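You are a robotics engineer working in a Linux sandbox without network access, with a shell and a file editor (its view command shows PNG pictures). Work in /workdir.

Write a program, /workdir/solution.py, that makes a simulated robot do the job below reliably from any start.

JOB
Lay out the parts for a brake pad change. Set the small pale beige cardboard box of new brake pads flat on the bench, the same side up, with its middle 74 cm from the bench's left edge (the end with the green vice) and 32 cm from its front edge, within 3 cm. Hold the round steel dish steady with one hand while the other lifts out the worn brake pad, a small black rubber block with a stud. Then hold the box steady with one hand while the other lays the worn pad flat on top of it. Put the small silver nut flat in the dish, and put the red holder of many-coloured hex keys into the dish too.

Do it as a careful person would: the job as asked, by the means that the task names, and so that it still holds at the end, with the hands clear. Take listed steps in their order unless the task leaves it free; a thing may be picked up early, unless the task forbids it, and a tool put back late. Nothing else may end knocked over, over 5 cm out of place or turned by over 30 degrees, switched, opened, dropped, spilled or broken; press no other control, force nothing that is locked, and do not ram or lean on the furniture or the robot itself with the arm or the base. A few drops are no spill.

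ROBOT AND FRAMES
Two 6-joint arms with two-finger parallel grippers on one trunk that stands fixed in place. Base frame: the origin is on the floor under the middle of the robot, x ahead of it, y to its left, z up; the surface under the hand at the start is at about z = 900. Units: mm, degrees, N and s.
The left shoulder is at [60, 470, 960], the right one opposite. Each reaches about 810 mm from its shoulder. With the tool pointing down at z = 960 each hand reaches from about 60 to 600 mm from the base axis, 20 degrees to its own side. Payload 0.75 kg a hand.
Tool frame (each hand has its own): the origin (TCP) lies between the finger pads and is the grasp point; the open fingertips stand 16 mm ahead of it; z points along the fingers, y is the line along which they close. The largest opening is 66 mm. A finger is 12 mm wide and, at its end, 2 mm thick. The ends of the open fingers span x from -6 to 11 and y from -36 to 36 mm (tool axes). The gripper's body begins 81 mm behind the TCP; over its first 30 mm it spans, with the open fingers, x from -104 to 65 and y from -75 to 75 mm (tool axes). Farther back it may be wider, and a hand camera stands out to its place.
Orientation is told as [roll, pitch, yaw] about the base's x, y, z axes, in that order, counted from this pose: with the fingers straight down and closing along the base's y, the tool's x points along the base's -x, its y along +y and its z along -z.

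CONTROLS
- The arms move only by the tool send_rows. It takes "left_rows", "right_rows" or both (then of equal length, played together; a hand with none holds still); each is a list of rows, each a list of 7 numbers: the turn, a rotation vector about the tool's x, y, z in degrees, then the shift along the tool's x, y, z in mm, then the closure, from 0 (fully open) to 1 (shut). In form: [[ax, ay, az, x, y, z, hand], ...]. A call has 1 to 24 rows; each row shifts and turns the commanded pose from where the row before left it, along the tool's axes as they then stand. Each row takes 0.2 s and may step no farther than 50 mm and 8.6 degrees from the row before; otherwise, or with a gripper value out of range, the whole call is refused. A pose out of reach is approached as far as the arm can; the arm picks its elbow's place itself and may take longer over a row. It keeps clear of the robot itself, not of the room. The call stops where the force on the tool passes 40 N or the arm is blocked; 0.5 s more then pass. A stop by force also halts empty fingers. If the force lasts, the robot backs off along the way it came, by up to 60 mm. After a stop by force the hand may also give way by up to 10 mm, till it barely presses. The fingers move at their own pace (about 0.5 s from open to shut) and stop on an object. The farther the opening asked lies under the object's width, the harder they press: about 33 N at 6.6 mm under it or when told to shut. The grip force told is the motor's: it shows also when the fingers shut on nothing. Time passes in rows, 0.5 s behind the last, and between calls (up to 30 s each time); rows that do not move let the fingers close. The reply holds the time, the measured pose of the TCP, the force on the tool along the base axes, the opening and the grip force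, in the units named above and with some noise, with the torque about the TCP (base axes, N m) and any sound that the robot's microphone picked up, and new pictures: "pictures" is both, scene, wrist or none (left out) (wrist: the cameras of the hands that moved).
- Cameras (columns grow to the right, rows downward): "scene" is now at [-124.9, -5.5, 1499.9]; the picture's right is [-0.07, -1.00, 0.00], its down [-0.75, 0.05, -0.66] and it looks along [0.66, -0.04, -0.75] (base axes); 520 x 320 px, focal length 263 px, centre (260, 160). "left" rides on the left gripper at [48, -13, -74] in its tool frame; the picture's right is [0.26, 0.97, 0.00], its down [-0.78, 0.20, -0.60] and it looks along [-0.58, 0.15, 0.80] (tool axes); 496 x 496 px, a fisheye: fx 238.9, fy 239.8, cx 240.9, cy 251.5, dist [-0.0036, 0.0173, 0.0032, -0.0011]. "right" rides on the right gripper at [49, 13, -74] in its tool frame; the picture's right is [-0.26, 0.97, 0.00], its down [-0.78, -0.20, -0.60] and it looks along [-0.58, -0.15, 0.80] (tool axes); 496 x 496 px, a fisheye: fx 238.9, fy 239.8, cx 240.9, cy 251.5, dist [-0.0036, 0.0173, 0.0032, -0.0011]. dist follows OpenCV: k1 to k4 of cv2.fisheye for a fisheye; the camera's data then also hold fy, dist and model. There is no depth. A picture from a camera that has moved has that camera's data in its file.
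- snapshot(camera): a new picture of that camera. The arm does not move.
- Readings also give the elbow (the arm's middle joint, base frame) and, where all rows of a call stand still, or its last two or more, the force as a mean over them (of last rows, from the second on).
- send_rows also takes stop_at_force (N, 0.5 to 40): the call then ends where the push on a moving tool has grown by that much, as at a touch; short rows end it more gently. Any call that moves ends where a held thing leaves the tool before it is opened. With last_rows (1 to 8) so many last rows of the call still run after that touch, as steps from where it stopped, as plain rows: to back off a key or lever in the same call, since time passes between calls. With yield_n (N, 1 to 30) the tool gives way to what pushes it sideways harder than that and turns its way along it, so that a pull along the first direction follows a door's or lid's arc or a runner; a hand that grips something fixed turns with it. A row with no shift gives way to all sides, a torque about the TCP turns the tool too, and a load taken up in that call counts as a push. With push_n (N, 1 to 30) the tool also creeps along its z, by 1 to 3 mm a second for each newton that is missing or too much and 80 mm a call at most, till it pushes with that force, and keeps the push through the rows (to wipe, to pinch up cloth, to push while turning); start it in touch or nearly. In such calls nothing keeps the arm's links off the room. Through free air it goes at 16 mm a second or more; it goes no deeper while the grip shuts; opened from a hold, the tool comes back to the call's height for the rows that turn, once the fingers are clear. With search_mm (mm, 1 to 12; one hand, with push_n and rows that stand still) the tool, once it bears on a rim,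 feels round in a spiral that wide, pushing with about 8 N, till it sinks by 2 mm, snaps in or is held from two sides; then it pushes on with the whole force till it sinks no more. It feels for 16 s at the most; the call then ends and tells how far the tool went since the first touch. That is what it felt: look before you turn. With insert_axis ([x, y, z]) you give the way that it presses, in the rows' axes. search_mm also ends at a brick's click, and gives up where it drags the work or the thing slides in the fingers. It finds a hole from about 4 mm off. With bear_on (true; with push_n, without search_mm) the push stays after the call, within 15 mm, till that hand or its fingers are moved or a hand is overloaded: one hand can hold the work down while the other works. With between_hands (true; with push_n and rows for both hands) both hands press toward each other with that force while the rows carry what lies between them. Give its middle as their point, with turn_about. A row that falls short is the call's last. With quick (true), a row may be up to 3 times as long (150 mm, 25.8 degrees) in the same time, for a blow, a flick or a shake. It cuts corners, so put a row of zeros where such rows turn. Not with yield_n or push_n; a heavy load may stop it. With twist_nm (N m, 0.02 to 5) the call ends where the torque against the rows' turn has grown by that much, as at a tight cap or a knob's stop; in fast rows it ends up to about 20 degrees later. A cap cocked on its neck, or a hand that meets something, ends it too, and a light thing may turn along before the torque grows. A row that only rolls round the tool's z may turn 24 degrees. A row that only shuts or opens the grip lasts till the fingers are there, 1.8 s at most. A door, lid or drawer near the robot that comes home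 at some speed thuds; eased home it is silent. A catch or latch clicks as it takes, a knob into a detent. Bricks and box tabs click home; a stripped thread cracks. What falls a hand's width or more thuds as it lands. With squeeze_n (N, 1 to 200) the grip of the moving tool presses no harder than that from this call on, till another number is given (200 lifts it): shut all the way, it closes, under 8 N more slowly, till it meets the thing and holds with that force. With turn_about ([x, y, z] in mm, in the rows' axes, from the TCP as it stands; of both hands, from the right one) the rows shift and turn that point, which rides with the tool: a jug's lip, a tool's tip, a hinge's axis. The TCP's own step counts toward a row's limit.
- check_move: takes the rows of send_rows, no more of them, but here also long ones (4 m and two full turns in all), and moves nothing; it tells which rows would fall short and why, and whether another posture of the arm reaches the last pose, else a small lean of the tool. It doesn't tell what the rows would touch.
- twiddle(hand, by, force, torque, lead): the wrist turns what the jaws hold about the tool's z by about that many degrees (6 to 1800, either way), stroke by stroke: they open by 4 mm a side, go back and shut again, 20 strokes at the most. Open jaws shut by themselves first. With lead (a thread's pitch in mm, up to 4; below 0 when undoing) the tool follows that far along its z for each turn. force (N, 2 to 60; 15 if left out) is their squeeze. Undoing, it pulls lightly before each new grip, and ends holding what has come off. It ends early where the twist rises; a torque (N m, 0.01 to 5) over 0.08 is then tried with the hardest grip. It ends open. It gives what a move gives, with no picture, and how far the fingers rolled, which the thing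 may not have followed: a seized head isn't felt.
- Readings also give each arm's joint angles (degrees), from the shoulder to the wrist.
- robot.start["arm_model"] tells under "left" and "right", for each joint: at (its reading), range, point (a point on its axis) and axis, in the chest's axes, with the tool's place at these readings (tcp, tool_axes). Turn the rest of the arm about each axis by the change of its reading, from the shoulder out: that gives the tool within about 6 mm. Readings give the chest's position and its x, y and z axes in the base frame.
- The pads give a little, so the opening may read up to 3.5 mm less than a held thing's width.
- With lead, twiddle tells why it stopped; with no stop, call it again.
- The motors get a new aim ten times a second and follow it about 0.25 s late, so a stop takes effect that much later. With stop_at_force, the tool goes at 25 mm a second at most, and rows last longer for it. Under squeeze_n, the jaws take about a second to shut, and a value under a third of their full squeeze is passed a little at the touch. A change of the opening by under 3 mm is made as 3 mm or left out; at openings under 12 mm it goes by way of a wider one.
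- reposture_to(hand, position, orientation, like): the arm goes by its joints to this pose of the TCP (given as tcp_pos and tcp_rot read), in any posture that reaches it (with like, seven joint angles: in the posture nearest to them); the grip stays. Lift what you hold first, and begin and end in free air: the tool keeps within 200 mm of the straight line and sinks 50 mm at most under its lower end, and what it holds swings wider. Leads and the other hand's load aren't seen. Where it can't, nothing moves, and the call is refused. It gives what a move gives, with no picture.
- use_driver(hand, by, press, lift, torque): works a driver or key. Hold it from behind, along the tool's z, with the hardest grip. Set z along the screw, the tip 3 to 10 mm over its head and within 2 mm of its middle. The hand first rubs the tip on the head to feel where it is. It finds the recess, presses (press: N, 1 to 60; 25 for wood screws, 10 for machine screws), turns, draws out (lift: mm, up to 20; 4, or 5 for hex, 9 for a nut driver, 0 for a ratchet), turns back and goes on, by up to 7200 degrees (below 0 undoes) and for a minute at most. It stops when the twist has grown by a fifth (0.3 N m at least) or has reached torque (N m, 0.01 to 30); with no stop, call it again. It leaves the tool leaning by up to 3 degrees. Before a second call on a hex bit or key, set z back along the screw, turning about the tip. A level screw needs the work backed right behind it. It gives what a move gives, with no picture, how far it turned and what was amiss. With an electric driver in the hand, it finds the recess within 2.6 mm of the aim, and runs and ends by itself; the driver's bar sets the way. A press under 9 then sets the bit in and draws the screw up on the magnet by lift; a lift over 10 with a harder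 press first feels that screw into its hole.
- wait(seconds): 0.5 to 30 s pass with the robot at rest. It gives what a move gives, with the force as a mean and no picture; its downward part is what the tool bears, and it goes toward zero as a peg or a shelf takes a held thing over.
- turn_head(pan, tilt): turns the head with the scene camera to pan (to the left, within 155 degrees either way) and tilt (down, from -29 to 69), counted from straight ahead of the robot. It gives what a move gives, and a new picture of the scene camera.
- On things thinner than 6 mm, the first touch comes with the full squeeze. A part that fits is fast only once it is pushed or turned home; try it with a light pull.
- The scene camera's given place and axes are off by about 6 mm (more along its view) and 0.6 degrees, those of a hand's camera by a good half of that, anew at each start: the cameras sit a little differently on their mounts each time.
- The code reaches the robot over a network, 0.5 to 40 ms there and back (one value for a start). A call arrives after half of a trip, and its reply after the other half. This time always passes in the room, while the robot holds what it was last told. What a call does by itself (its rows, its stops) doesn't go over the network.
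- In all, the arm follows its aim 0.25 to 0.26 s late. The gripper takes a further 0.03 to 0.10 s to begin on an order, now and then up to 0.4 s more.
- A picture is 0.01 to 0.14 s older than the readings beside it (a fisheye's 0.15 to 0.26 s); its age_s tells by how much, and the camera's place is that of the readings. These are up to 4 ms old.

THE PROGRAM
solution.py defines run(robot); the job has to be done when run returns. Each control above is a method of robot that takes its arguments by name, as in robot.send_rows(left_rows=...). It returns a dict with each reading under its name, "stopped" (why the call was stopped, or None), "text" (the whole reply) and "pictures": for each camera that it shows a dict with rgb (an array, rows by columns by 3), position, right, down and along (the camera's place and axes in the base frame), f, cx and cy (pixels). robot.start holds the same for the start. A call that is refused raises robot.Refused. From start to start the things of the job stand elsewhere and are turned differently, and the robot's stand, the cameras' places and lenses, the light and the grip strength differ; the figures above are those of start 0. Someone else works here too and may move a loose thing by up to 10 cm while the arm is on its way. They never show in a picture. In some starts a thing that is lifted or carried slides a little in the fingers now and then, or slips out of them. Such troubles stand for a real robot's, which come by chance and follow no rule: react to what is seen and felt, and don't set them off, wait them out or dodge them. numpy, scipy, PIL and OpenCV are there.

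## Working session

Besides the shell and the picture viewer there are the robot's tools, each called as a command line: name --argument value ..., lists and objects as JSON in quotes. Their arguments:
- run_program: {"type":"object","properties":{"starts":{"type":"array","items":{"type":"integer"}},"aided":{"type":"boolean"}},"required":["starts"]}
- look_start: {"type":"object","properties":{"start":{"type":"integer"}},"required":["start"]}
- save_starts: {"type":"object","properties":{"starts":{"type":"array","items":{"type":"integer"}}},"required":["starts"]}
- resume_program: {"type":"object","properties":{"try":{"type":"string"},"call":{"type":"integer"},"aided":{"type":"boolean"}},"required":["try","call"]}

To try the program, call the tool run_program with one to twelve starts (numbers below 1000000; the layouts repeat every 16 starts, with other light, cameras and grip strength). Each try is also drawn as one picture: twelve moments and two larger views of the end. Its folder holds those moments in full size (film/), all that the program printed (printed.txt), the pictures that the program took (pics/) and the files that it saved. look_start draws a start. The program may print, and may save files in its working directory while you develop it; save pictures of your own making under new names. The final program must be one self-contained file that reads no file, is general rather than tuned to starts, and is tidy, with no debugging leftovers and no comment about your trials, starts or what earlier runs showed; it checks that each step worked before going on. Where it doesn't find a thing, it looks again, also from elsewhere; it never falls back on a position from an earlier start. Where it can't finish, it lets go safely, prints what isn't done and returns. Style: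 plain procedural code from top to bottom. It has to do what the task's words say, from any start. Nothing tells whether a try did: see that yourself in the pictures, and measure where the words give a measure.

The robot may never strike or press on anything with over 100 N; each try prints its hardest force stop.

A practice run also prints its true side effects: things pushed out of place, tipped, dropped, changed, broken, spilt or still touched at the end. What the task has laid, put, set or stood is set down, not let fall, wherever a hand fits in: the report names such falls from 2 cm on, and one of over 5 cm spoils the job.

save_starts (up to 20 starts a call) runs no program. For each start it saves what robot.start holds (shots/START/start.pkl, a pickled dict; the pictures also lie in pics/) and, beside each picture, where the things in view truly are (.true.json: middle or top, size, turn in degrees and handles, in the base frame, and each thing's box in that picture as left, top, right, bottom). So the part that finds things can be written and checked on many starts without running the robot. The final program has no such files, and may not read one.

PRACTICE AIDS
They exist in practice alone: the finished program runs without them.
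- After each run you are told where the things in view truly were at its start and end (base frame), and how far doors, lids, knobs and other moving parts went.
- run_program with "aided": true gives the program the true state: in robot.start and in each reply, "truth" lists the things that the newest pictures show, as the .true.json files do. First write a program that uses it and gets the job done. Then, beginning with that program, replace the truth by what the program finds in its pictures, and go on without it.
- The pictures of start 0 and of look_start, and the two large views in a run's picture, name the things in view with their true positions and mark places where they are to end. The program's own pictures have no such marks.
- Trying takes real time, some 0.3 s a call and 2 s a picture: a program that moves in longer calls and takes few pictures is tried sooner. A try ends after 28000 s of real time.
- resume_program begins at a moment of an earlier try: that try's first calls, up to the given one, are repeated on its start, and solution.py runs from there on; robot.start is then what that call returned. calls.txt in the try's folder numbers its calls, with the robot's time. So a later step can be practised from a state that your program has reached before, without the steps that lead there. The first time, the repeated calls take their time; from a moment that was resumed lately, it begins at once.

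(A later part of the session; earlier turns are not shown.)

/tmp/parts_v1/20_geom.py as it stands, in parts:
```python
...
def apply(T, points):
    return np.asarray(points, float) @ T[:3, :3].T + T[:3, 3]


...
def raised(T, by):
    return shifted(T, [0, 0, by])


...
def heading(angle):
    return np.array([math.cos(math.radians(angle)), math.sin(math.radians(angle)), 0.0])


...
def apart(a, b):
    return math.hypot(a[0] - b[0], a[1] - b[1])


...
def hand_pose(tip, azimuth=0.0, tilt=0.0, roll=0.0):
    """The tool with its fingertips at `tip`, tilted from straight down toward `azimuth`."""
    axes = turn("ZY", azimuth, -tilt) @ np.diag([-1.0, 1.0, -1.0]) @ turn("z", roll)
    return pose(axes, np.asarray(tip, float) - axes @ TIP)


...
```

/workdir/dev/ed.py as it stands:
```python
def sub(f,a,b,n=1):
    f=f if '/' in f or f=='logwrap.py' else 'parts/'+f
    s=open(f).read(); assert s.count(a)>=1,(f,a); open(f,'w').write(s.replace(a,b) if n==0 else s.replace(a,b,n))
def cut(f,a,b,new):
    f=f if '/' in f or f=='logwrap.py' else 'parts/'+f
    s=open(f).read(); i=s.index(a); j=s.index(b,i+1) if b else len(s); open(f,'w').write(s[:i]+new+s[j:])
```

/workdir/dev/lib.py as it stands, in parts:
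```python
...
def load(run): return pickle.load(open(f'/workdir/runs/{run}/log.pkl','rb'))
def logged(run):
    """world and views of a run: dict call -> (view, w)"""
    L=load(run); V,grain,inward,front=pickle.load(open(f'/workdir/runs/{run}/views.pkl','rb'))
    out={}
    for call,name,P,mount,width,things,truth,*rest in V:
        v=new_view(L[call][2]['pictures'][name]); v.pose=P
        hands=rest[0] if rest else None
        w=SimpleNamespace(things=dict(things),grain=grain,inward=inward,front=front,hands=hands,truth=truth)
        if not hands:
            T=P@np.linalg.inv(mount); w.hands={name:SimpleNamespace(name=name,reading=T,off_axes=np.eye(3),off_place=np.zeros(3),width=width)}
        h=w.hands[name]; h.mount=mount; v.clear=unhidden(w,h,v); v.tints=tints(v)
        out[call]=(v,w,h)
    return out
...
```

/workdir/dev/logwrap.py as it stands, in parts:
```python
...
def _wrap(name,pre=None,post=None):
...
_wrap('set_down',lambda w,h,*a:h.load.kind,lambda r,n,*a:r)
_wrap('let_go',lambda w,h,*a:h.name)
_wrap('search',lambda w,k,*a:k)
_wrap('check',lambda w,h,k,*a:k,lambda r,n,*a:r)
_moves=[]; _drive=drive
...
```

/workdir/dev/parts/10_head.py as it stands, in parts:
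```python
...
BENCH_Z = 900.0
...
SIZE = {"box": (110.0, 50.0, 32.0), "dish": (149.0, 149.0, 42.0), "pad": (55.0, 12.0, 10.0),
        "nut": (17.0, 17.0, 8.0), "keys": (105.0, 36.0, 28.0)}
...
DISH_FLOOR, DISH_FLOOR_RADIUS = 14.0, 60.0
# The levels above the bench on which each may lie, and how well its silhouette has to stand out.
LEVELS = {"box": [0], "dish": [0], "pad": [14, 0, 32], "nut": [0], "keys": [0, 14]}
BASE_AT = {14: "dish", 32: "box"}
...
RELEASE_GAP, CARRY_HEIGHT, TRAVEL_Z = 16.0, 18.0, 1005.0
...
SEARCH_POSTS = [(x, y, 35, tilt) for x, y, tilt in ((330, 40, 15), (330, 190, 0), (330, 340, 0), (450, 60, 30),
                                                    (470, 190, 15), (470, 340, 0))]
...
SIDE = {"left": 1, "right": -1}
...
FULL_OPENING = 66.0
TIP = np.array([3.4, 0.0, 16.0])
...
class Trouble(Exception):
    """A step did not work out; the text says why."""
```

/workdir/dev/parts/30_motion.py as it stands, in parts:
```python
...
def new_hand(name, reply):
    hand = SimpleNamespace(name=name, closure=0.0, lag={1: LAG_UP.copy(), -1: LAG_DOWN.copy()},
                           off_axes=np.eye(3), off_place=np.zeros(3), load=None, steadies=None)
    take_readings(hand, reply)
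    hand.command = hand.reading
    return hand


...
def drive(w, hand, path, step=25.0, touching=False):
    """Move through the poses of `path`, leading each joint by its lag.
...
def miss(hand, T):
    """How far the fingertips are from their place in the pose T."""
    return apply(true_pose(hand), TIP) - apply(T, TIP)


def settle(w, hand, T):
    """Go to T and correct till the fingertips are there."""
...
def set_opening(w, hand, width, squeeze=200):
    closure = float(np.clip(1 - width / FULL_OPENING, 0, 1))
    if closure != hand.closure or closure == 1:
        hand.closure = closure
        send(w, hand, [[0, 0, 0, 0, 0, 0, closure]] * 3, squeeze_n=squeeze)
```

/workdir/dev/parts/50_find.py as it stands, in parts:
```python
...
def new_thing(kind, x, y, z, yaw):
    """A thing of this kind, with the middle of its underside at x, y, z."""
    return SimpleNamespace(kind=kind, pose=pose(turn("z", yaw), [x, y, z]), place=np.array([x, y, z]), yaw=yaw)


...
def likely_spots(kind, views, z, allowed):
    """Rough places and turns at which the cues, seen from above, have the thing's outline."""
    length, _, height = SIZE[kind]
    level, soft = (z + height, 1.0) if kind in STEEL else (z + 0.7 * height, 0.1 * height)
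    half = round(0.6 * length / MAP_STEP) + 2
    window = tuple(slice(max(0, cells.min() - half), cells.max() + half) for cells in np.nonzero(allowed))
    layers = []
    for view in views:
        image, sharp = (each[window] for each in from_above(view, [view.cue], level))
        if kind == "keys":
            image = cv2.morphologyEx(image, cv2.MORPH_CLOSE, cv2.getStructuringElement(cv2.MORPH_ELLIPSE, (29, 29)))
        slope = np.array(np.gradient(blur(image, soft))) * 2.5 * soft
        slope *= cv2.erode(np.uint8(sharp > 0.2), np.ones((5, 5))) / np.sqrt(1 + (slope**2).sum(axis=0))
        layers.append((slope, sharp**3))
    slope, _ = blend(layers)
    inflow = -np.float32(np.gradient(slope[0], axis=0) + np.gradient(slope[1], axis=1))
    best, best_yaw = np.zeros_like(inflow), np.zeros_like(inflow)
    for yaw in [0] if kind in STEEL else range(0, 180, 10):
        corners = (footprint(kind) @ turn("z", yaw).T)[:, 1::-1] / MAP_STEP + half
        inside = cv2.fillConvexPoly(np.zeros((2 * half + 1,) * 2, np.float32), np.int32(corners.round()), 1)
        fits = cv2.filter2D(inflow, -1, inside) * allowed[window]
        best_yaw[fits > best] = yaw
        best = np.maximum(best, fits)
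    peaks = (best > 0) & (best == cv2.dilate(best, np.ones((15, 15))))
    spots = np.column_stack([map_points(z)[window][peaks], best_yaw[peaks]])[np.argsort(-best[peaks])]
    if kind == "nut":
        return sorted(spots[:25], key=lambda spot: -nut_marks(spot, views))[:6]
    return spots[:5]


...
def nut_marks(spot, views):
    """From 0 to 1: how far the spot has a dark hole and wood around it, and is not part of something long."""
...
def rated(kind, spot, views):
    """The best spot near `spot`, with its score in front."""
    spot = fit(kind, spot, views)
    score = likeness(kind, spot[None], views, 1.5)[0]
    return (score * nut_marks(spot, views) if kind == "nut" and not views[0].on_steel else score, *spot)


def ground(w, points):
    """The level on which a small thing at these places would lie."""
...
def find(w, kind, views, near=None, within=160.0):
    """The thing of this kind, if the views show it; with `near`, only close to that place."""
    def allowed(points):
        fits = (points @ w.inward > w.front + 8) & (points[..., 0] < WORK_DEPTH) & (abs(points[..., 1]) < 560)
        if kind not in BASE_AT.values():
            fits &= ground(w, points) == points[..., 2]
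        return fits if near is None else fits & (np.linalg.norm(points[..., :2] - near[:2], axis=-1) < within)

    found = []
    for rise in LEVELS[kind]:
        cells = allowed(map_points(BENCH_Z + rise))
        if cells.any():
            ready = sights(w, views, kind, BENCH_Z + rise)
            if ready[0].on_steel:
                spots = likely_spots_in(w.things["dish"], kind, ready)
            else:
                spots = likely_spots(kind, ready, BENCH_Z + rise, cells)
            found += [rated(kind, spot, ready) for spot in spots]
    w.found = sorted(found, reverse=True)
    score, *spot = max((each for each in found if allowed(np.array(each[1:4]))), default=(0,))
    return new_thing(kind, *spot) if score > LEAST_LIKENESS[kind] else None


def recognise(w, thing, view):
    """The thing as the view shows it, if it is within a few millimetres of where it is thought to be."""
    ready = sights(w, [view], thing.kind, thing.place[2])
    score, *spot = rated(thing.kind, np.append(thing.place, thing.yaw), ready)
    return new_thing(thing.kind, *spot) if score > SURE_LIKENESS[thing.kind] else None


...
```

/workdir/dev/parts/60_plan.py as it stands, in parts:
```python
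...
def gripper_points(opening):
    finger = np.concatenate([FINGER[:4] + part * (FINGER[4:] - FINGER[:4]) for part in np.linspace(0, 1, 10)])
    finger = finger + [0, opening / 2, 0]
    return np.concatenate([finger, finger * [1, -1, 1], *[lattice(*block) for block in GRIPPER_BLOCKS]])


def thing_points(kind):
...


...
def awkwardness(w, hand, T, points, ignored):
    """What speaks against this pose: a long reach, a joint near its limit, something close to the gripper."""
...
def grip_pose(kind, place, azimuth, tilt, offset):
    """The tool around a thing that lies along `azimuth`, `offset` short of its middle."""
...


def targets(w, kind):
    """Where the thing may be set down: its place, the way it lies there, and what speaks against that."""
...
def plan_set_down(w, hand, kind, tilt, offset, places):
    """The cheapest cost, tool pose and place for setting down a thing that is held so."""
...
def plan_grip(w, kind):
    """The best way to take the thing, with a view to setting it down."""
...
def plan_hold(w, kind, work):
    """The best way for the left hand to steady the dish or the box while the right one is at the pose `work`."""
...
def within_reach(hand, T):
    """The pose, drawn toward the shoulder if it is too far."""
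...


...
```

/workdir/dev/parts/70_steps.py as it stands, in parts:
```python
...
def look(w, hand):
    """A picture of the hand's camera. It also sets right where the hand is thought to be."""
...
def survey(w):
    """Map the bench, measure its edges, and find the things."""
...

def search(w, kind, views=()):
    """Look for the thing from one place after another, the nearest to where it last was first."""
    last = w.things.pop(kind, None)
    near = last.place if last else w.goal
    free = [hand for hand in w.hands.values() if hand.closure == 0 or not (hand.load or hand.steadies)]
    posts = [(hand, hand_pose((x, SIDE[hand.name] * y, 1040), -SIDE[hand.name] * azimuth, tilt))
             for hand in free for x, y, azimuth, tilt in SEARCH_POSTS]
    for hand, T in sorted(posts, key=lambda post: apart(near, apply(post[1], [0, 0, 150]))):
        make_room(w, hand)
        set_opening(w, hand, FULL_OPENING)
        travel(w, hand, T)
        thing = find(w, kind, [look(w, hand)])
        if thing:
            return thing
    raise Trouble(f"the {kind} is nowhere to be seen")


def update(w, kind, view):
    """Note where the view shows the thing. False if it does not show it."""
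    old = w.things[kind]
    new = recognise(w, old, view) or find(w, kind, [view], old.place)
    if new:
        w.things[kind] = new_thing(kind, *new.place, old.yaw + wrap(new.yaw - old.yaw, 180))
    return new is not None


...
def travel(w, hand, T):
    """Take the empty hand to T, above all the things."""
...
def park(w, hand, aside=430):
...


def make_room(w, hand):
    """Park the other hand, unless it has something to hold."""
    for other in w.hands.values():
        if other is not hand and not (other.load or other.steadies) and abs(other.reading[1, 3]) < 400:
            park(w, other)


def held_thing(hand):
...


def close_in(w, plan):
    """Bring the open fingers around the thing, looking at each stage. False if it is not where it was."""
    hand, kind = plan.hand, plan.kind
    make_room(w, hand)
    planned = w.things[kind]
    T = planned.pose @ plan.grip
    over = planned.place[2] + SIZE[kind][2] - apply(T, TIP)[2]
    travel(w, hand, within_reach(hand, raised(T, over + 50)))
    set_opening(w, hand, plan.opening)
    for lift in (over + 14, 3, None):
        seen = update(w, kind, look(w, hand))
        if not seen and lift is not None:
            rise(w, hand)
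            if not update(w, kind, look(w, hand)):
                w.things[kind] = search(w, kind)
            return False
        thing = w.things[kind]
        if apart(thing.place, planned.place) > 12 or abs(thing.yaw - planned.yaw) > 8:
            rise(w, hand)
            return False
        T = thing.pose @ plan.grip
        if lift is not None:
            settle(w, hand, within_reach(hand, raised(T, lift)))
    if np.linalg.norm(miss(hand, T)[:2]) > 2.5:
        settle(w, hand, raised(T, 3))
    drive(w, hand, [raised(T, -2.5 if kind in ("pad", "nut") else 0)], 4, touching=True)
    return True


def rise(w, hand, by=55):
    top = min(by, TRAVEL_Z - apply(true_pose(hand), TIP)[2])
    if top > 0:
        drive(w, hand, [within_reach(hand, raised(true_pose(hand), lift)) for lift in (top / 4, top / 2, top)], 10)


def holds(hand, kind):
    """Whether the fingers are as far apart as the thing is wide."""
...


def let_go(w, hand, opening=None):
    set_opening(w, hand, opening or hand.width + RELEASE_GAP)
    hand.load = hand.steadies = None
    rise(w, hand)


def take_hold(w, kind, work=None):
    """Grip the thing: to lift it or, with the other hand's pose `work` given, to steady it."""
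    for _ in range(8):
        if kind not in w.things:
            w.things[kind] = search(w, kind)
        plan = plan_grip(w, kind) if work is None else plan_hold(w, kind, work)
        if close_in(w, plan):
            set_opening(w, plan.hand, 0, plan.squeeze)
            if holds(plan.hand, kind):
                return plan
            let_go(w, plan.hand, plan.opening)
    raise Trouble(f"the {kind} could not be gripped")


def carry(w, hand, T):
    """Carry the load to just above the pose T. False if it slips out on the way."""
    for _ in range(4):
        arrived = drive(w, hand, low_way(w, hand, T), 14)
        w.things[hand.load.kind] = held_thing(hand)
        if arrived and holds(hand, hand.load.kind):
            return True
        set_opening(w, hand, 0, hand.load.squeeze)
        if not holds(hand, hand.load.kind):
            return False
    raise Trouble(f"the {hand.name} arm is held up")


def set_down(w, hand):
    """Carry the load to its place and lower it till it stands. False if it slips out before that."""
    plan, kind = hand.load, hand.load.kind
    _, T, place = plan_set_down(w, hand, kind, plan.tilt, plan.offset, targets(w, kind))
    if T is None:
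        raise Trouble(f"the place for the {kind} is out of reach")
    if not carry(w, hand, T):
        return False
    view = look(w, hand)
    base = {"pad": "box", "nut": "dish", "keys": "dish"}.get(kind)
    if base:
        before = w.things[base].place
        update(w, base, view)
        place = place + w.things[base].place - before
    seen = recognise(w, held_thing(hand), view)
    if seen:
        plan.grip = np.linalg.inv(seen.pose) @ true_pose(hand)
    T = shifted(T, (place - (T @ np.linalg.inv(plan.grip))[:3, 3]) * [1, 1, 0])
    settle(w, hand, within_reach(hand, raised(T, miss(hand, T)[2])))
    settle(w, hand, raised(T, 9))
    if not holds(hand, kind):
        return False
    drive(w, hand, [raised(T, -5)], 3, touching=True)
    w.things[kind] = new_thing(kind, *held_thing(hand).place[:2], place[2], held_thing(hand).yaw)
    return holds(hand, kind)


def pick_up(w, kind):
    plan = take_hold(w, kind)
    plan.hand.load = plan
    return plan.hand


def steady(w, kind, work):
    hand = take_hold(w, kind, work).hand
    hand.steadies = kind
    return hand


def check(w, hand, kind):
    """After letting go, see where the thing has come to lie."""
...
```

```bash
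cd /workdir/runs/011_start0; cut -c1-170 trace.txt | sed -n '28,200p' | sed 's/ 900.0 yaw/ yaw/; s/ tilt 0 z.*//'
```

```text
  44    recognise -> 0.88 box 551.1 69.9 914.2 yaw 99.3 | true [552.0, 67.0] yaw -75.0 tilt 1 z [909.0, 943.0] 
  46    settle -> 2 calls miss [-0.4 -0.2 -1.7] stretch 570 
  48    settle -> 2 calls miss [-0.2 -0.3 -2.1] stretch 569 
  49    drive -> touch miss [ 1.9 -2.4  8.9] F [14.3, -8.0, 14.3] 
  49  set_down -> True (3s)
  49  let_go left
  50    set_opening -> left 64: 64.6 force 0.0 
  51  check box
  52    set_opening -> left 66: 64.6 force 0.1 
  54    look -> left  off [ 1.6 -4.7  0.9] [-1.3 -0.5 -1.4] tip [562.6  56.4 964.6] 
  54    recognise -> 0.97 box 561.5 57.2 yaw 105.9 | true [558.0, 60.0] yaw -74.0
  54  check -> True 
  54  plan_grip -> box left cost 3.2 [561.5  57.2 913.9] az -74 tilt 40 tw -74 offset 0 
  54  close_in box
  57    look -> left  off [ 1.9 -4.8  0.9] [-1.1 -0.5 -1.2] tip [562.8  55.6 980.6] 
  57    recognise -> 0.97 box 561.8 57.5 yaw 105.9 | true [558.0, 60.0] yaw -74.0
  58    settle -> 1 calls miss [0.3 0.7 1.1] stretch 564 
  60    look -> left NOT LOCATED off [ 1.9 -4.8  0.9] [-1.1 -0.5 -1.2] tip [562.   58.2 947.2] 
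  60    recognise -> 0.75 box 561.5 56.4 yaw 105.6 | true [558.0, 60.0] yaw -74.0
  61    settle -> 1 calls miss [-0.8  0.5  0.1] stretch 558 
  63    look -> left NOT LOCATED off [ 1.9 -4.8  0.9] [-1.1 -0.5 -1.2] tip [560.6  56.9 916.5] 
  63    recognise -> 0.85 box 562.4 56.2 yaw 106.2 | true [558.0, 60.0] yaw -74.0
  64    drive -> touch miss [-0.8  0.3 -2.3] F [-16.2, 11.5, 0.9] 
  65  set_opening -> left 0: 48.8 force 18.4 
  65  set_down box
  65    carry [555.2  65.7 913.9] az -85 tilt 40 tw -85
  66    carry -> True width 48.8 tip [552.9  64.9 958.5] 
  68    look -> left NOT LOCATED off [ 1.9 -4.8  0.9] [-1.1 -0.5 -1.2] tip [553.1  64.9 958.6] 
  68    recognise -> 0.79 box 556.7 63.2 944.7 yaw 98.4 | true [550.0, 68.0] yaw -85.0 tilt 1 z [946.0, 980.0] 
  72    settle -> 4 calls miss [ 0.4 -0.1  2.6] stretch 573 
  75    settle -> 3 calls miss [-1.3  0.1 -1.9] stretch 564 
  76    drive -> touch miss [ 1.6 -0.8  3.1] F [4.3, -2.3, 6.4] 
  76  set_down -> True 
  76  let_go left
  77    set_opening -> left 65: 64.6 force 0.1 
  78  check box
  79    set_opening -> left 66: 64.6 force 0.1 
  81    look -> left  off [ 1.3 -4.1  0. ] [-1.5 -0.3 -1.3] tip [552.4  68.3 966.9] 
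  81    recognise -> 0.97 box 552.8 67.6 yaw 95.3 | true [550.0, 71.0] yaw -85.0
  81  check -> True 
  81  plan_grip -> pad right cost 29.6 [422.7 -41.4 916.7] az 90 tilt 29 tw -270 offset 17 
  81  plan_hold -> dish left cost 38.4 [420.3  45.  931. ] az -90 tilt 20 tw -0 offset  
  81  close_in dish
  83    set_opening -> left 34: 33.8 force 0.1 
  85    look -> left  off [ 0.8 -5.6  1.8] [ 0.1 -1.2 -1.3] tip [420.2  43.  997.3] 
  85    recognise -> 0.56 dish 420.2 -23.1 yaw 0.0 | true [420.0, -20.0] yaw -90.0
  87    settle -> 2 calls miss [ 0.6  1.1 -1. ] stretch 543 
  89    look -> left  off [ 1.2 -5.6  1.1] [ 0.1 -1.  -1.3] tip [421.2  47.1 953.9] 
  89    recognise -> 0.66 dish 422.9 -22.4 yaw 0.0 | true [420.0, -20.0] yaw -90.0
  90    settle -> 1 calls miss [-0.9  1.2 -1.9] stretch 536 
  92    look -> left NOT LOCATED off [ 1.2 -5.6  1.1] [ 0.1 -1.  -1.3] tip [422.   48.  931.8] 
  92    recognise -> 0.90 dish 422.9 -22.6 yaw -0.0 | true [420.0, -20.0] yaw -90.0
  93    drive -> touch miss [0.2 0.5 0.8] F [-15.6, 14.4, -3.3] 
  94  set_opening -> left 0: 3.9 force 8.0 
  94  plan_grip -> pad right cost 29.8 [422.7 -41.4 916.7] az 90 tilt 29 tw -270 offset 17 
  94  close_in pad
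  97    set_opening -> right 30: 29.9 force 0.1 
  99    look -> right  off [-0.  -1.   3.7] [ 1.7 -0.6  3.8] tip [423.5 -40.7 970.1] 
  99    recognise -> 0.95 pad 422.7 -23.4 914.0 yaw 90.3 | true [431.0, -19.0] yaw -89.0
 102    settle -> 3 calls miss [0.2 1.5 0.6] stretch 518 
 104    look -> right NOT LOCATED off [-0.  -1.   3.7] [ 1.7 -0.6  3.8] tip [423.2 -38.7 938.9] 
 104    recognise -> 0.98 pad 422.5 -21.6 914.0 yaw 90.3 | true [431.0, -20.0] yaw -89.0
 105    settle -> 1 calls miss [0.9 1.  1.1] stretch 513 
 107    look -> right NOT LOCATED off [-0.  -1.   3.7] [ 1.7 -0.6  3.8] tip [423.3 -37.7 920.3] 
 107    recognise -> 0.99 pad 422.4 -21.4 914.0 yaw 90.5 | true [431.0, -20.0] yaw -89.0
 108    drive -> touch miss [0.6 0.9 5.1] F [-2.8, -3.4, 6.6] 
 109  set_opening -> right 0: 10.8 force 33.0 
 109  carry [530.3 -58.5 920.7] az 70 tilt 29 tw 70
 111  carry -> True width 10.8 tip [529.1 -58.9 918.7] 
 111  let_go left
 112    set_opening -> left 34: 34.0 force 0.0 
 113  plan_hold -> box left cost 1.0 [549.1 107.5 914.4] az -85 tilt 49 tw -85 offset  
 113  close_in box
 115    set_opening -> left 66: 66.0 force 0.0 
 117    look -> left  off [ 1.5 -3.6  0.6] [-1.2 -0.2 -1.1] tip [549.4 110.4 981.3] 
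 117    recognise -> 0.98 box 553.1 67.7 yaw 95.1 | true [550.0, 71.0] yaw -85.0
 118    settle -> 1 calls miss [ 0.2  0.2 -0.7] stretch 533 
 120    look -> left  off [ 1.5 -3.6 -0.4] [-1.3  0.7 -1.2] tip [549.7 108.  943.7] 
 120    recognise -> 0.99 box 552.9 67.4 yaw 95.1 | true [550.0, 71.0] yaw -85.0
 121    settle -> 1 calls miss [-0.7  0.4 -1.1] stretch 526 
 123    look -> left NOT LOCATED off [ 1.5 -3.6 -0.4] [-1.3  0.7 -1.2] tip [548.6 107.8 915.9] 
 123    recognise -> 0.98 box 557.3 66.3 yaw 100.0 | true [550.0, 71.0] yaw -85.0
 125    settle -> 2 calls miss [-0.4 -0.2  2. ] stretch 516 
 126    drive -> touch miss [ 0.3  0.7 -1.4] F [-3.6, 0.7, 3.8] 
 127  set_opening -> left 0: 50.1 force 10.1 
 127  set_down pad
 127    carry [550.7  28.7 935.5] az 50 tilt 41 tw 50
 128    carry -> True width 10.8 tip [549.6  29.2 953.3] 
 130    look -> right  off [-0.4 -1.5  5.5] [ 0.8 -1.9  3.8] tip [549.3  29.3 955.6] 
 130    recognise -> 0.87 box 555.1 67.2 yaw 93.8 | true [551.0, 70.0] yaw -85.0
 130    recognise -> 0.00 no pad 560.2 42.6 956.7 yaw 50.5 | true [563.0, 38.0] yaw -129.0 tilt 9 z [948.0, 968.0] 
 130    settle -> 0 calls miss [ 0.8 -0.1  0. ] stretch 583 
 132    settle -> 2 calls miss [0.3 0.8 1.4] stretch 580 
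 133    drive -> touch miss [1.9 2.  7.8] F [11.5, 10.3, 11.8] 
 133  set_down -> True 
 133  let_go right
 134    set_opening -> right 27: 26.9 force 0.0 
 135  let_go left
 136    set_opening -> left 66: 65.8 force 0.0 
 137  check pad
 138    set_opening -> right 66: 65.8 force 0.1 
 140    look -> right  off [-0.  -1.8  6.2] [ 0.5 -1.7  3.7] tip [551.1  33.5 992.5] 
 140    recognise -> 0.97 pad 562.7 43.9 932.0 yaw 51.4 | true [566.0, 41.0] yaw -129.0
 140  check -> True 
 140  plan_grip -> nut left cost 3.3 [506.7 164.3 902.5] az -30 tilt 30 tw -30 offset 0 
 140  close_in nut
 143    set_opening -> left 36: 35.6 force 0.0 
 145    look -> left  off [ 1.6 -4.9  2.6] [-0.3 -1.2 -1.1] tip [506.6 162.4 962. ] 
 145    recognise -> 0.73 nut 507.4 164.1 yaw 0.0 | true [504.0, 166.0] yaw 13.0
 146    settle -> 1 calls miss [ 0.  -0.2  0.9] stretch 463 
 148    look -> left  off [ 0.5 -4.6  2.7] [-0.2 -1.5 -1. ] tip [506.2 164.2 922.5] 
 148    recognise -> 0.53 no nut 507.4 164.1 yaw 0.0 | true [504.0, 166.0] yaw 13.0
 148    find -> nut [53. 18. 15.] nut 504.9 163.9 yaw 0.0 | true [504.0, 166.0] yaw 13.0
 149    settle -> 1 calls miss [-0.3 -0.4  0.6] stretch 456 
 151    look -> left  off [ 2.  -5.   2.1] [-0.1 -0.9 -1.1] tip [505.7 163.2 905.1] 
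 151    recognise -> 0.58 nut 505.2 166.3 yaw 0.0 | true [504.0, 166.0] yaw 13.0
 153    settle -> 2 calls miss [-1.1  0.  -1.6] stretch 455 
 154    drive -> touch miss [-0.6 -0.3  3.9] F [-0.8, 1.7, 16.0] 
 155  set_opening -> left 0: 15.2 force 32.7 
 155  set_down nut
 155    carry [443.4 -58.1 916.5] az -60 tilt 30 tw -60
 157    carry -> True width 15.2 tip [442.6 -57.4 932.5] 
 159    look -> left NOT LOCATED off [ 2.  -5.   2.1] [-0.1 -0.9 -1.1] tip [442.8 -57.4 932.6] 
 159    recognise -> 0.05 no dish 422.9 -22.6 yaw 0.0 | true [421.0, -20.0] yaw -90.0
 159    find -> dish [45. 43. 42.] None 
 159    recognise -> 0.00 no nut 442.8 -57.4 930.0 yaw -29.8 | true [442.0, -61.0] yaw 5.0 tilt 1 z [927.0, 936.0] 
 159    settle -> 0 calls miss [-0.5  0.6  0. ] stretch 571 
 160    settle -> 1 calls miss [-0.5  0.8 -1.1] stretch 570 
 161    drive -> touch miss [ 2.6 -2.3  7.3] F [10.1, -14.2, 14.2] 
 161  set_down -> True (3s)
 161  let_go left
 162    set_opening -> left 31: 31.3 force 0.1 
 163  check nut
 164    set_opening -> left 66: 66.0 force 0.1 
 166    look -> left  off [-0.5 -6.9  1.7] [-0.7 -1.  -1.2] tip [446.  -61.1 973.8] 
 166    recognise -> 0.93 nut 444.4 -64.1 914.0 yaw -0.0 | true [445.0, -64.0] yaw 5.0
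 166  check -> True 
 166  plan_grip -> keys right cost 1.6 [ 506.1 -227.5  910.5] az 77 tilt 20 tw 77 offset 0 
 166  close_in keys
 169    set_opening -> right 58: 57.7 force 0.1 
 171    look -> right  off [ 2.8 -5.4  3.4] [ 1.5 -0.4  3.7] tip [ 510.4 -232.8  983.8] 
 171    recognise -> 0.79 keys 505.7 -225.8 yaw 77.5 | true [502.0, -220.0] yaw 77.0
 176    settle -> 5 calls miss [ 0.6  0.5 -0.2] stretch 501 
 178    look -> right  off [ 2.5 -5.2  2.3] [ 1.7 -0.4  3.6] tip [ 506.5 -225.2  941.1] 
 178    recognise -> 0.73 keys 506.2 -223.1 yaw 77.2 | true [502.0, -220.0] yaw 77.0
 179    settle -> 1 calls miss [-0.2  0.4  2.3] stretch 492 
 181    look -> right NOT LOCATED off [ 2.5 -5.2  2.3] [ 1.7 -0.4  3.6] tip [ 505.8 -222.8  915.5] 
 181    recognise -> 0.62 keys 503.5 -233.4 yaw 77.4 | true [502.0, -220.0] yaw 77.0
 185    settle -> 4 calls miss [ 0.7 -0.3  0.7] stretch 486 
 186    drive -> touch miss [ 0.9 -0.2  3.5] F [17.9, 7.0, -0.5] 
 187  set_opening -> right 0: 35.4 force 33.1 
 187  set_down keys
 187    carry [422.9 -22.6 924.5] az -5 tilt 20 tw -5
 190    carry -> True width 35.4 tip [423.5 -20.3 963.6] 
 192    look -> right  off [-2.8 -1.7  4.4] [-1.8 -2.   3.7] tip [418.6 -15.9 965.8] 
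 192    recognise -> 0.73 dish 421.7 -25.0 yaw 0.0 | true [421.0, -20.0] yaw -90.0
 192    recognise -> 0.04 no keys 419.0 -15.3 955.2 yaw -3.5 | true [425.0, -10.0] yaw -4.0 tilt 3 z [950.0, 981.0] 
 193    settle -> 1 calls miss [ 0.8  0.3 -2.7] stretch 577 
 194    settle -> 1 calls miss [-0.1 -0.4 -2. ] stretch 566 
 195    drive -> touch miss [0.3 0.  9. ] F [14.0, 23.7, 5.7] 
 195  set_down -> True (3s)
 195  let_go right
 196    set_opening -> right 51: 51.3 force 0.0 
 197  check keys
 198    set_opening -> right 66: 66.0 force 0.2 
 200    look -> right  off [-0.7  1.1  4.4] [-1.1 -1.2  4. ] tip [423.7 -21.1 985.3] 
 200    recognise -> 0.81 keys 431.3 -22.8 914.0 yaw -5.6 | true [428.0, -19.0] yaw -5.0
 200  check -> True 
```

View /workdir/runs/011_start0/film.png

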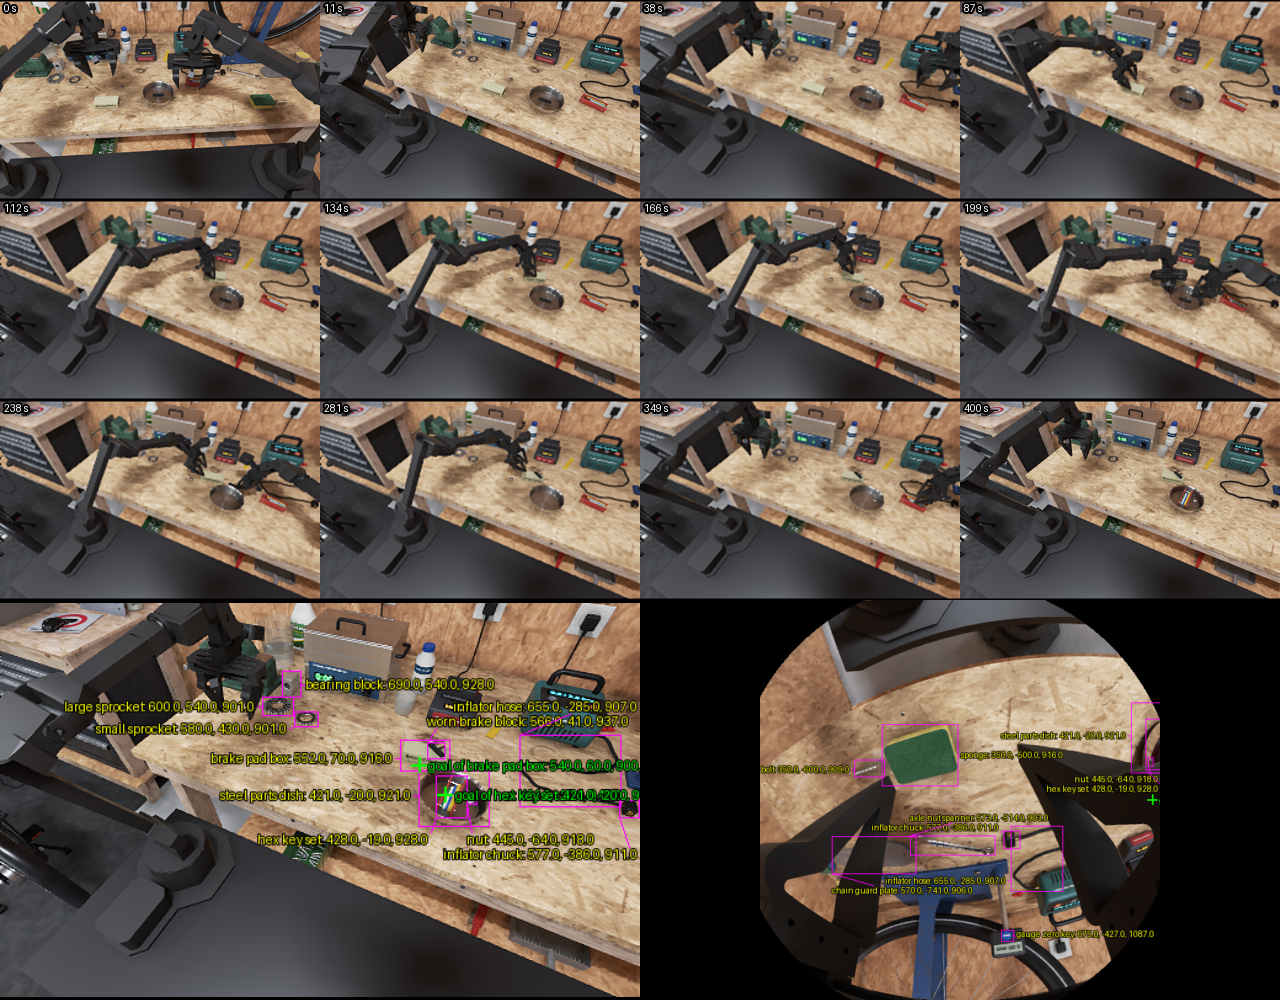

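```bash
cd /workdir/dev; python3 - <<'E'
import pickle
L=pickle.load(open('/workdir/runs/011_start0/log.pkl','rb'))
for i in list(range(186,198)):
    n,kw,r=L[i]
    print(i,n,[{k:v for k,v in t.items() if k in('centre','yaw','tilt','foot_top_z')} for t in r.get('truth') or [] if t['name']=='hex key set'])
print([t for t in L[192][2]['truth'] if t['name']=='hex key set'])
E
cd /workdir/runs/011_start0/pics; ls | grep png | tail -22 | tr '\n' ' '; cat ../printed.txt | head
```

```text
186 send_rows [{'centre': [502.0, -220.0, 914.0], 'yaw': 77.0, 'tilt': 0, 'foot_top_z': [900.0, 928.0]}]
187 send_rows [{'centre': [503.0, -220.0, 914.0], 'yaw': 78.0, 'tilt': 0, 'foot_top_z': [900.0, 928.0]}]
188 send_rows [{'centre': [559.0, -108.0, 926.0], 'yaw': 47.0, 'tilt': 1, 'foot_top_z': [911.0, 941.0]}]
189 send_rows [{'centre': [501.0, -31.0, 963.0], 'yaw': 14.0, 'tilt': 2, 'foot_top_z': [948.0, 978.0]}]
190 send_rows [{'centre': [425.0, -9.0, 965.0], 'yaw': -4.0, 'tilt': 3, 'foot_top_z': [950.0, 981.0]}]
191 wait [{'centre': [425.0, -10.0, 966.0], 'yaw': -4.0, 'tilt': 3, 'foot_top_z': [950.0, 981.0]}]
192 snapshot [{'centre': [425.0, -10.0, 966.0], 'yaw': -4.0, 'tilt': 3, 'foot_top_z': [950.0, 981.0]}]
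193 send_rows [{'centre': [429.0, -18.0, 962.0], 'yaw': -5.0, 'tilt': 1, 'foot_top_z': [947.0, 977.0]}]
194 send_rows [{'centre': [428.0, -19.0, 931.0], 'yaw': -5.0, 'tilt': 2, 'foot_top_z': [915.0, 946.0]}]
195 send_rows [{'centre': [428.0, -18.0, 928.0], 'yaw': -5.0, 'tilt': 0, 'foot_top_z': [914.0, 942.0]}]
196 send_rows [{'centre': [428.0, -19.0, 928.0], 'yaw': -5.0, 'tilt': 0, 'foot_top_z': [914.0, 942.0]}]
197 send_rows [{'centre': [428.0, -19.0, 928.0], 'yaw': -5.0, 'tilt': 0, 'foot_top_z': [914.0, 942.0]}]
[{'name': 'hex key set', 'centre': [425.0, -10.0, 966.0], 'size': [105.0, 36.0, 28.0], 'yaw': -4.0, 'tilt': 3, 'foot_top_z': [950.0, 981.0]}]
099_left.png 103_left.png 108_left.png 111_left.png 120_right.png 125_right.png 128_right.png 140_left.png 144_left.png 147_left.png 155_right.png 166_right.png 172_left.png 175_left.png 178_left.png 188_left.png 195_left.png 201_right.png 209_right.png 212_right.png 224_right.png 233_right.png 
```

```bash
cd /workdir/dev; python3 - <<'E'
from ed import *
cut('70_steps.py','def close_in','def rise','''def close_in(w, plan):
    """Bring the open fingers around the thing, looking at each stage. False if it is not where it was."""
    hand, kind = plan.hand, plan.kind
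    make_room(w, hand)
    planned = w.things[kind]
    T = planned.pose @ plan.grip
    over = planned.place[2] + SIZE[kind][2] - apply(T, TIP)[2]
    travel(w, hand, within_reach(hand, raised(T, over + 50)))
    set_opening(w, hand, plan.opening)
    for lift in (over + 14, 3):
        if not update(w, kind, look(w, hand)):
            rise(w, hand)
            relocate(w, hand, kind)
            return False
        thing = w.things[kind]
        if apart(thing.place, planned.place) > 12 or abs(thing.yaw - planned.yaw) > 8:
            rise(w, hand)
            return False
        T = thing.pose @ plan.grip
        settle(w, hand, within_reach(hand, raised(T, lift)))
    recognise(w, w.things[kind], look(w, hand))
    if drive(w, hand, [raised(T, -2.5 if kind in ("pad", "nut") else 0)], 4, touching=True):
        return True
    rise(w, hand)
    return False


''')
cut('70_steps.py','def let_go','def take_hold','''def let_go(w, hand):
    """Open the fingers, no wider than there is room for, and draw the hand up."""
    if hand.grip:
        kind = hand.grip.kind
        set_opening(w, hand, min(hand.grip.opening, SIZE[kind][1] + RELEASE_GAP) if hand.load else hand.grip.opening)
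        if hand.load:
            thing = held_thing(hand)
            w.things.pop(kind)
            w.things[kind] = new_thing(kind, *thing.place[:2], ground(w, thing.place), thing.yaw)
        hand.grip = hand.load = None
        rise(w, hand)


''')
cut('70_steps.py','def take_hold','def carry','''def take_hold(w, kind, work=None):
    """Grip the thing: to lift it or, with the other hand's pose `work` given, to steady it."""
    for _ in range(8):
        if kind not in w.things:
            search(w, kind)
        plan = plan_grip(w, kind) if work is None else plan_hold(w, kind, work)
        hand = plan.hand
        if close_in(w, plan):
            hand.grip = plan
            set_opening(w, hand, 0, plan.squeeze)
            if holds(hand, kind):
                return hand
            let_go(w, hand)
    raise Trouble(f"the {kind} could not be gripped")


def pick_up(w, kind):
    hand = take_hold(w, kind)
    hand.load = hand.grip
    w.lifted.add(kind)
    return hand


''')
cut('70_steps.py','def set_down',None,'''def set_down(w, hand):
    """Carry the load to its place and lower it till it stands. False if it slips out before that."""
    plan, kind = hand.load, hand.load.kind
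    _, T, place = plan_set_down(w, hand, kind, plan.tilt, plan.offset, targets(w, kind))
    if T is None:
        raise Trouble(f"the place for the {kind} is out of reach")
    if not carry(w, hand, T):
        return False
    look(w, hand)
    settle(w, hand, within_reach(hand, raised(T, max(9, miss(hand, T)[2] - 8))))
    settle(w, hand, raised(T, 9))
    if holds(hand, kind):
        drive(w, hand, [raised(T, -4)], 3, touching=True)
    return holds(hand, kind)


# ---------------------------------------------------------------- the job

def lies_right(w, kind):
    """Whether the thing was last seen where it is to end."""
    if kind not in w.things or kind not in w.lifted:
        return False
    place = w.things[kind].place
    if kind == "box":
        return apart(place, w.goal) < 10
    if kind == "pad":
        along, across, up = abs(apply(np.linalg.inv(w.things["box"].pose), place))
        return along < 35 and across < 12 and up == SIZE["box"][2]
    off_middle = apart(place, w.things["dish"].place)
    return place[2] == BENCH_Z + DISH_FLOOR and (30 < off_middle < 55 if kind == "nut" else off_middle < 15)


def move(w, kind):
    """Take the thing to its place. True if the hand set it down there."""
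    hand = pick_up(w, kind)
    kept = set_down(w, hand)
    let_go(w, hand)
    relocate(w, hand, kind)
    return kept


def waiting_pose(w, hand):
    """Where the right hand can keep the pad, out of the dish, while the left goes over to the box."""
    plan, dish = hand.load, w.things["dish"]
    points = np.concatenate([gripper_points(hand.width), apply(np.linalg.inv(plan.grip), thing_points("pad"))])
    poses = [(grip_pose("pad", dish.place + far * heading(side) + [0, 0, CARRY_HEIGHT], azimuth, plan.tilt, plan.offset),
              abs(side) / 30 + far / 20)
             for side in range(-150, -9, 20) for far in (115, 135) for azimuth in (50, 70, 90)]
    return min(poses, key=lambda each: each[1] + awkwardness(w, hand, each[0], points, ["pad"]))[0]


def move_pad(w, kind):
    """The same for the pad, with the left hand steadying first the dish and then the box."""
    left = w.hands["left"]
    if kind not in w.things:
        search(w, kind)
    if w.things[kind].place[2] == BENCH_Z + DISH_FLOOR:
        take_hold(w, "dish", w.things[kind].pose @ plan_grip(w, kind).grip)
    hand = pick_up(w, kind)
    kept = carry(w, hand, waiting_pose(w, hand))
    let_go(w, left)
    if kept:
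        take_hold(w, "box", plan_set_down(w, hand, kind, hand.load.tilt, hand.load.offset, targets(w, kind))[1])
        kept = set_down(w, hand)
    let_go(w, hand)
    let_go(w, left)
    relocate(w, hand, kind)
    return kept


def run(robot):
    w = SimpleNamespace(robot=robot, hands={name: new_hand(name, robot.start) for name in SIDE}, things={},
                        lifted=set())
    survey(w)
    for kind, step in (("box", move), ("pad", move_pad), ("nut", move), ("keys", move)):
        for _ in range(5):
            if step(w, kind) and lies_right(w, kind):
                break
        else:
            raise Trouble(f"the {kind} does not come to lie at its place")
    for hand in w.hands.values():
        park(w, hand)
''')
cut('70_steps.py','def search','def update','''def search(w, kind):
    """Look for the thing from one place after another, the nearest to where it last was first."""
    last = w.things.pop(kind, None)
    near = last.place if last else w.goal
    posts = [(hand, hand_pose((x, SIDE[hand.name] * y, 1040), -SIDE[hand.name] * azimuth, tilt))
             for hand in w.hands.values() if not hand.grip for x, y, azimuth, tilt in SEARCH_POSTS]
    for hand, T in sorted(posts, key=lambda post: apart(near, apply(post[1], [0, 0, 150]))):
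        make_room(w, hand)
        set_opening(w, hand, FULL_OPENING)
        travel(w, hand, T)
        thing = find(w, kind, [look(w, hand)])
        if thing:
            w.things[kind] = thing
            return
    raise Trouble(f"the {kind} is nowhere to be seen")


def relocate(w, hand, kind):
    """See where the thing has come to lie: first from where the hand is, then from elsewhere."""
    set_opening(w, hand, FULL_OPENING)
    if not update(w, kind, look(w, hand)):
        search(w, kind)


''')
sub('70_steps.py','not (other.load or other.steadies)','not other.grip')
sub('30_motion.py','load=None, steadies=None','grip=None, load=None')
sub('50_find.py','for rise in LEVELS[kind]:','for rise in LEVELS[kind] if kind in w.lifted else LEVELS[kind][:1]:')
sub('10_head.py','"nut": [0]','"nut": [0, 14]')
sub('50_find.py','return (score * nut_marks(spot, views) if kind == "nut" and not views[0].on_steel else score, *spot)','''if kind == "nut":
        score *= score**2 if views[0].on_steel else nut_marks(spot, views)
    return score, *spot''')
sub('logwrap.py',"_wrap('check',lambda w,h,k,*a:k,lambda r,n,*a:r)","_wrap('relocate',lambda w,h,k,*a:k)\n_wrap('lies_right',None,lambda r,n,w,k:(k,r))")
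sub('logwrap.py',"_wrap('let_go',lambda w,h,*a:h.name)","_wrap('let_go',lambda w,h,*a:h.name+' '+(h.grip.kind if h.grip else '-'))")
sub('./lib.py',"truth=truth)","truth=truth,lifted=set(SIZE))")
E
sh build.sh
```

```text
1299 ../solution.py
```

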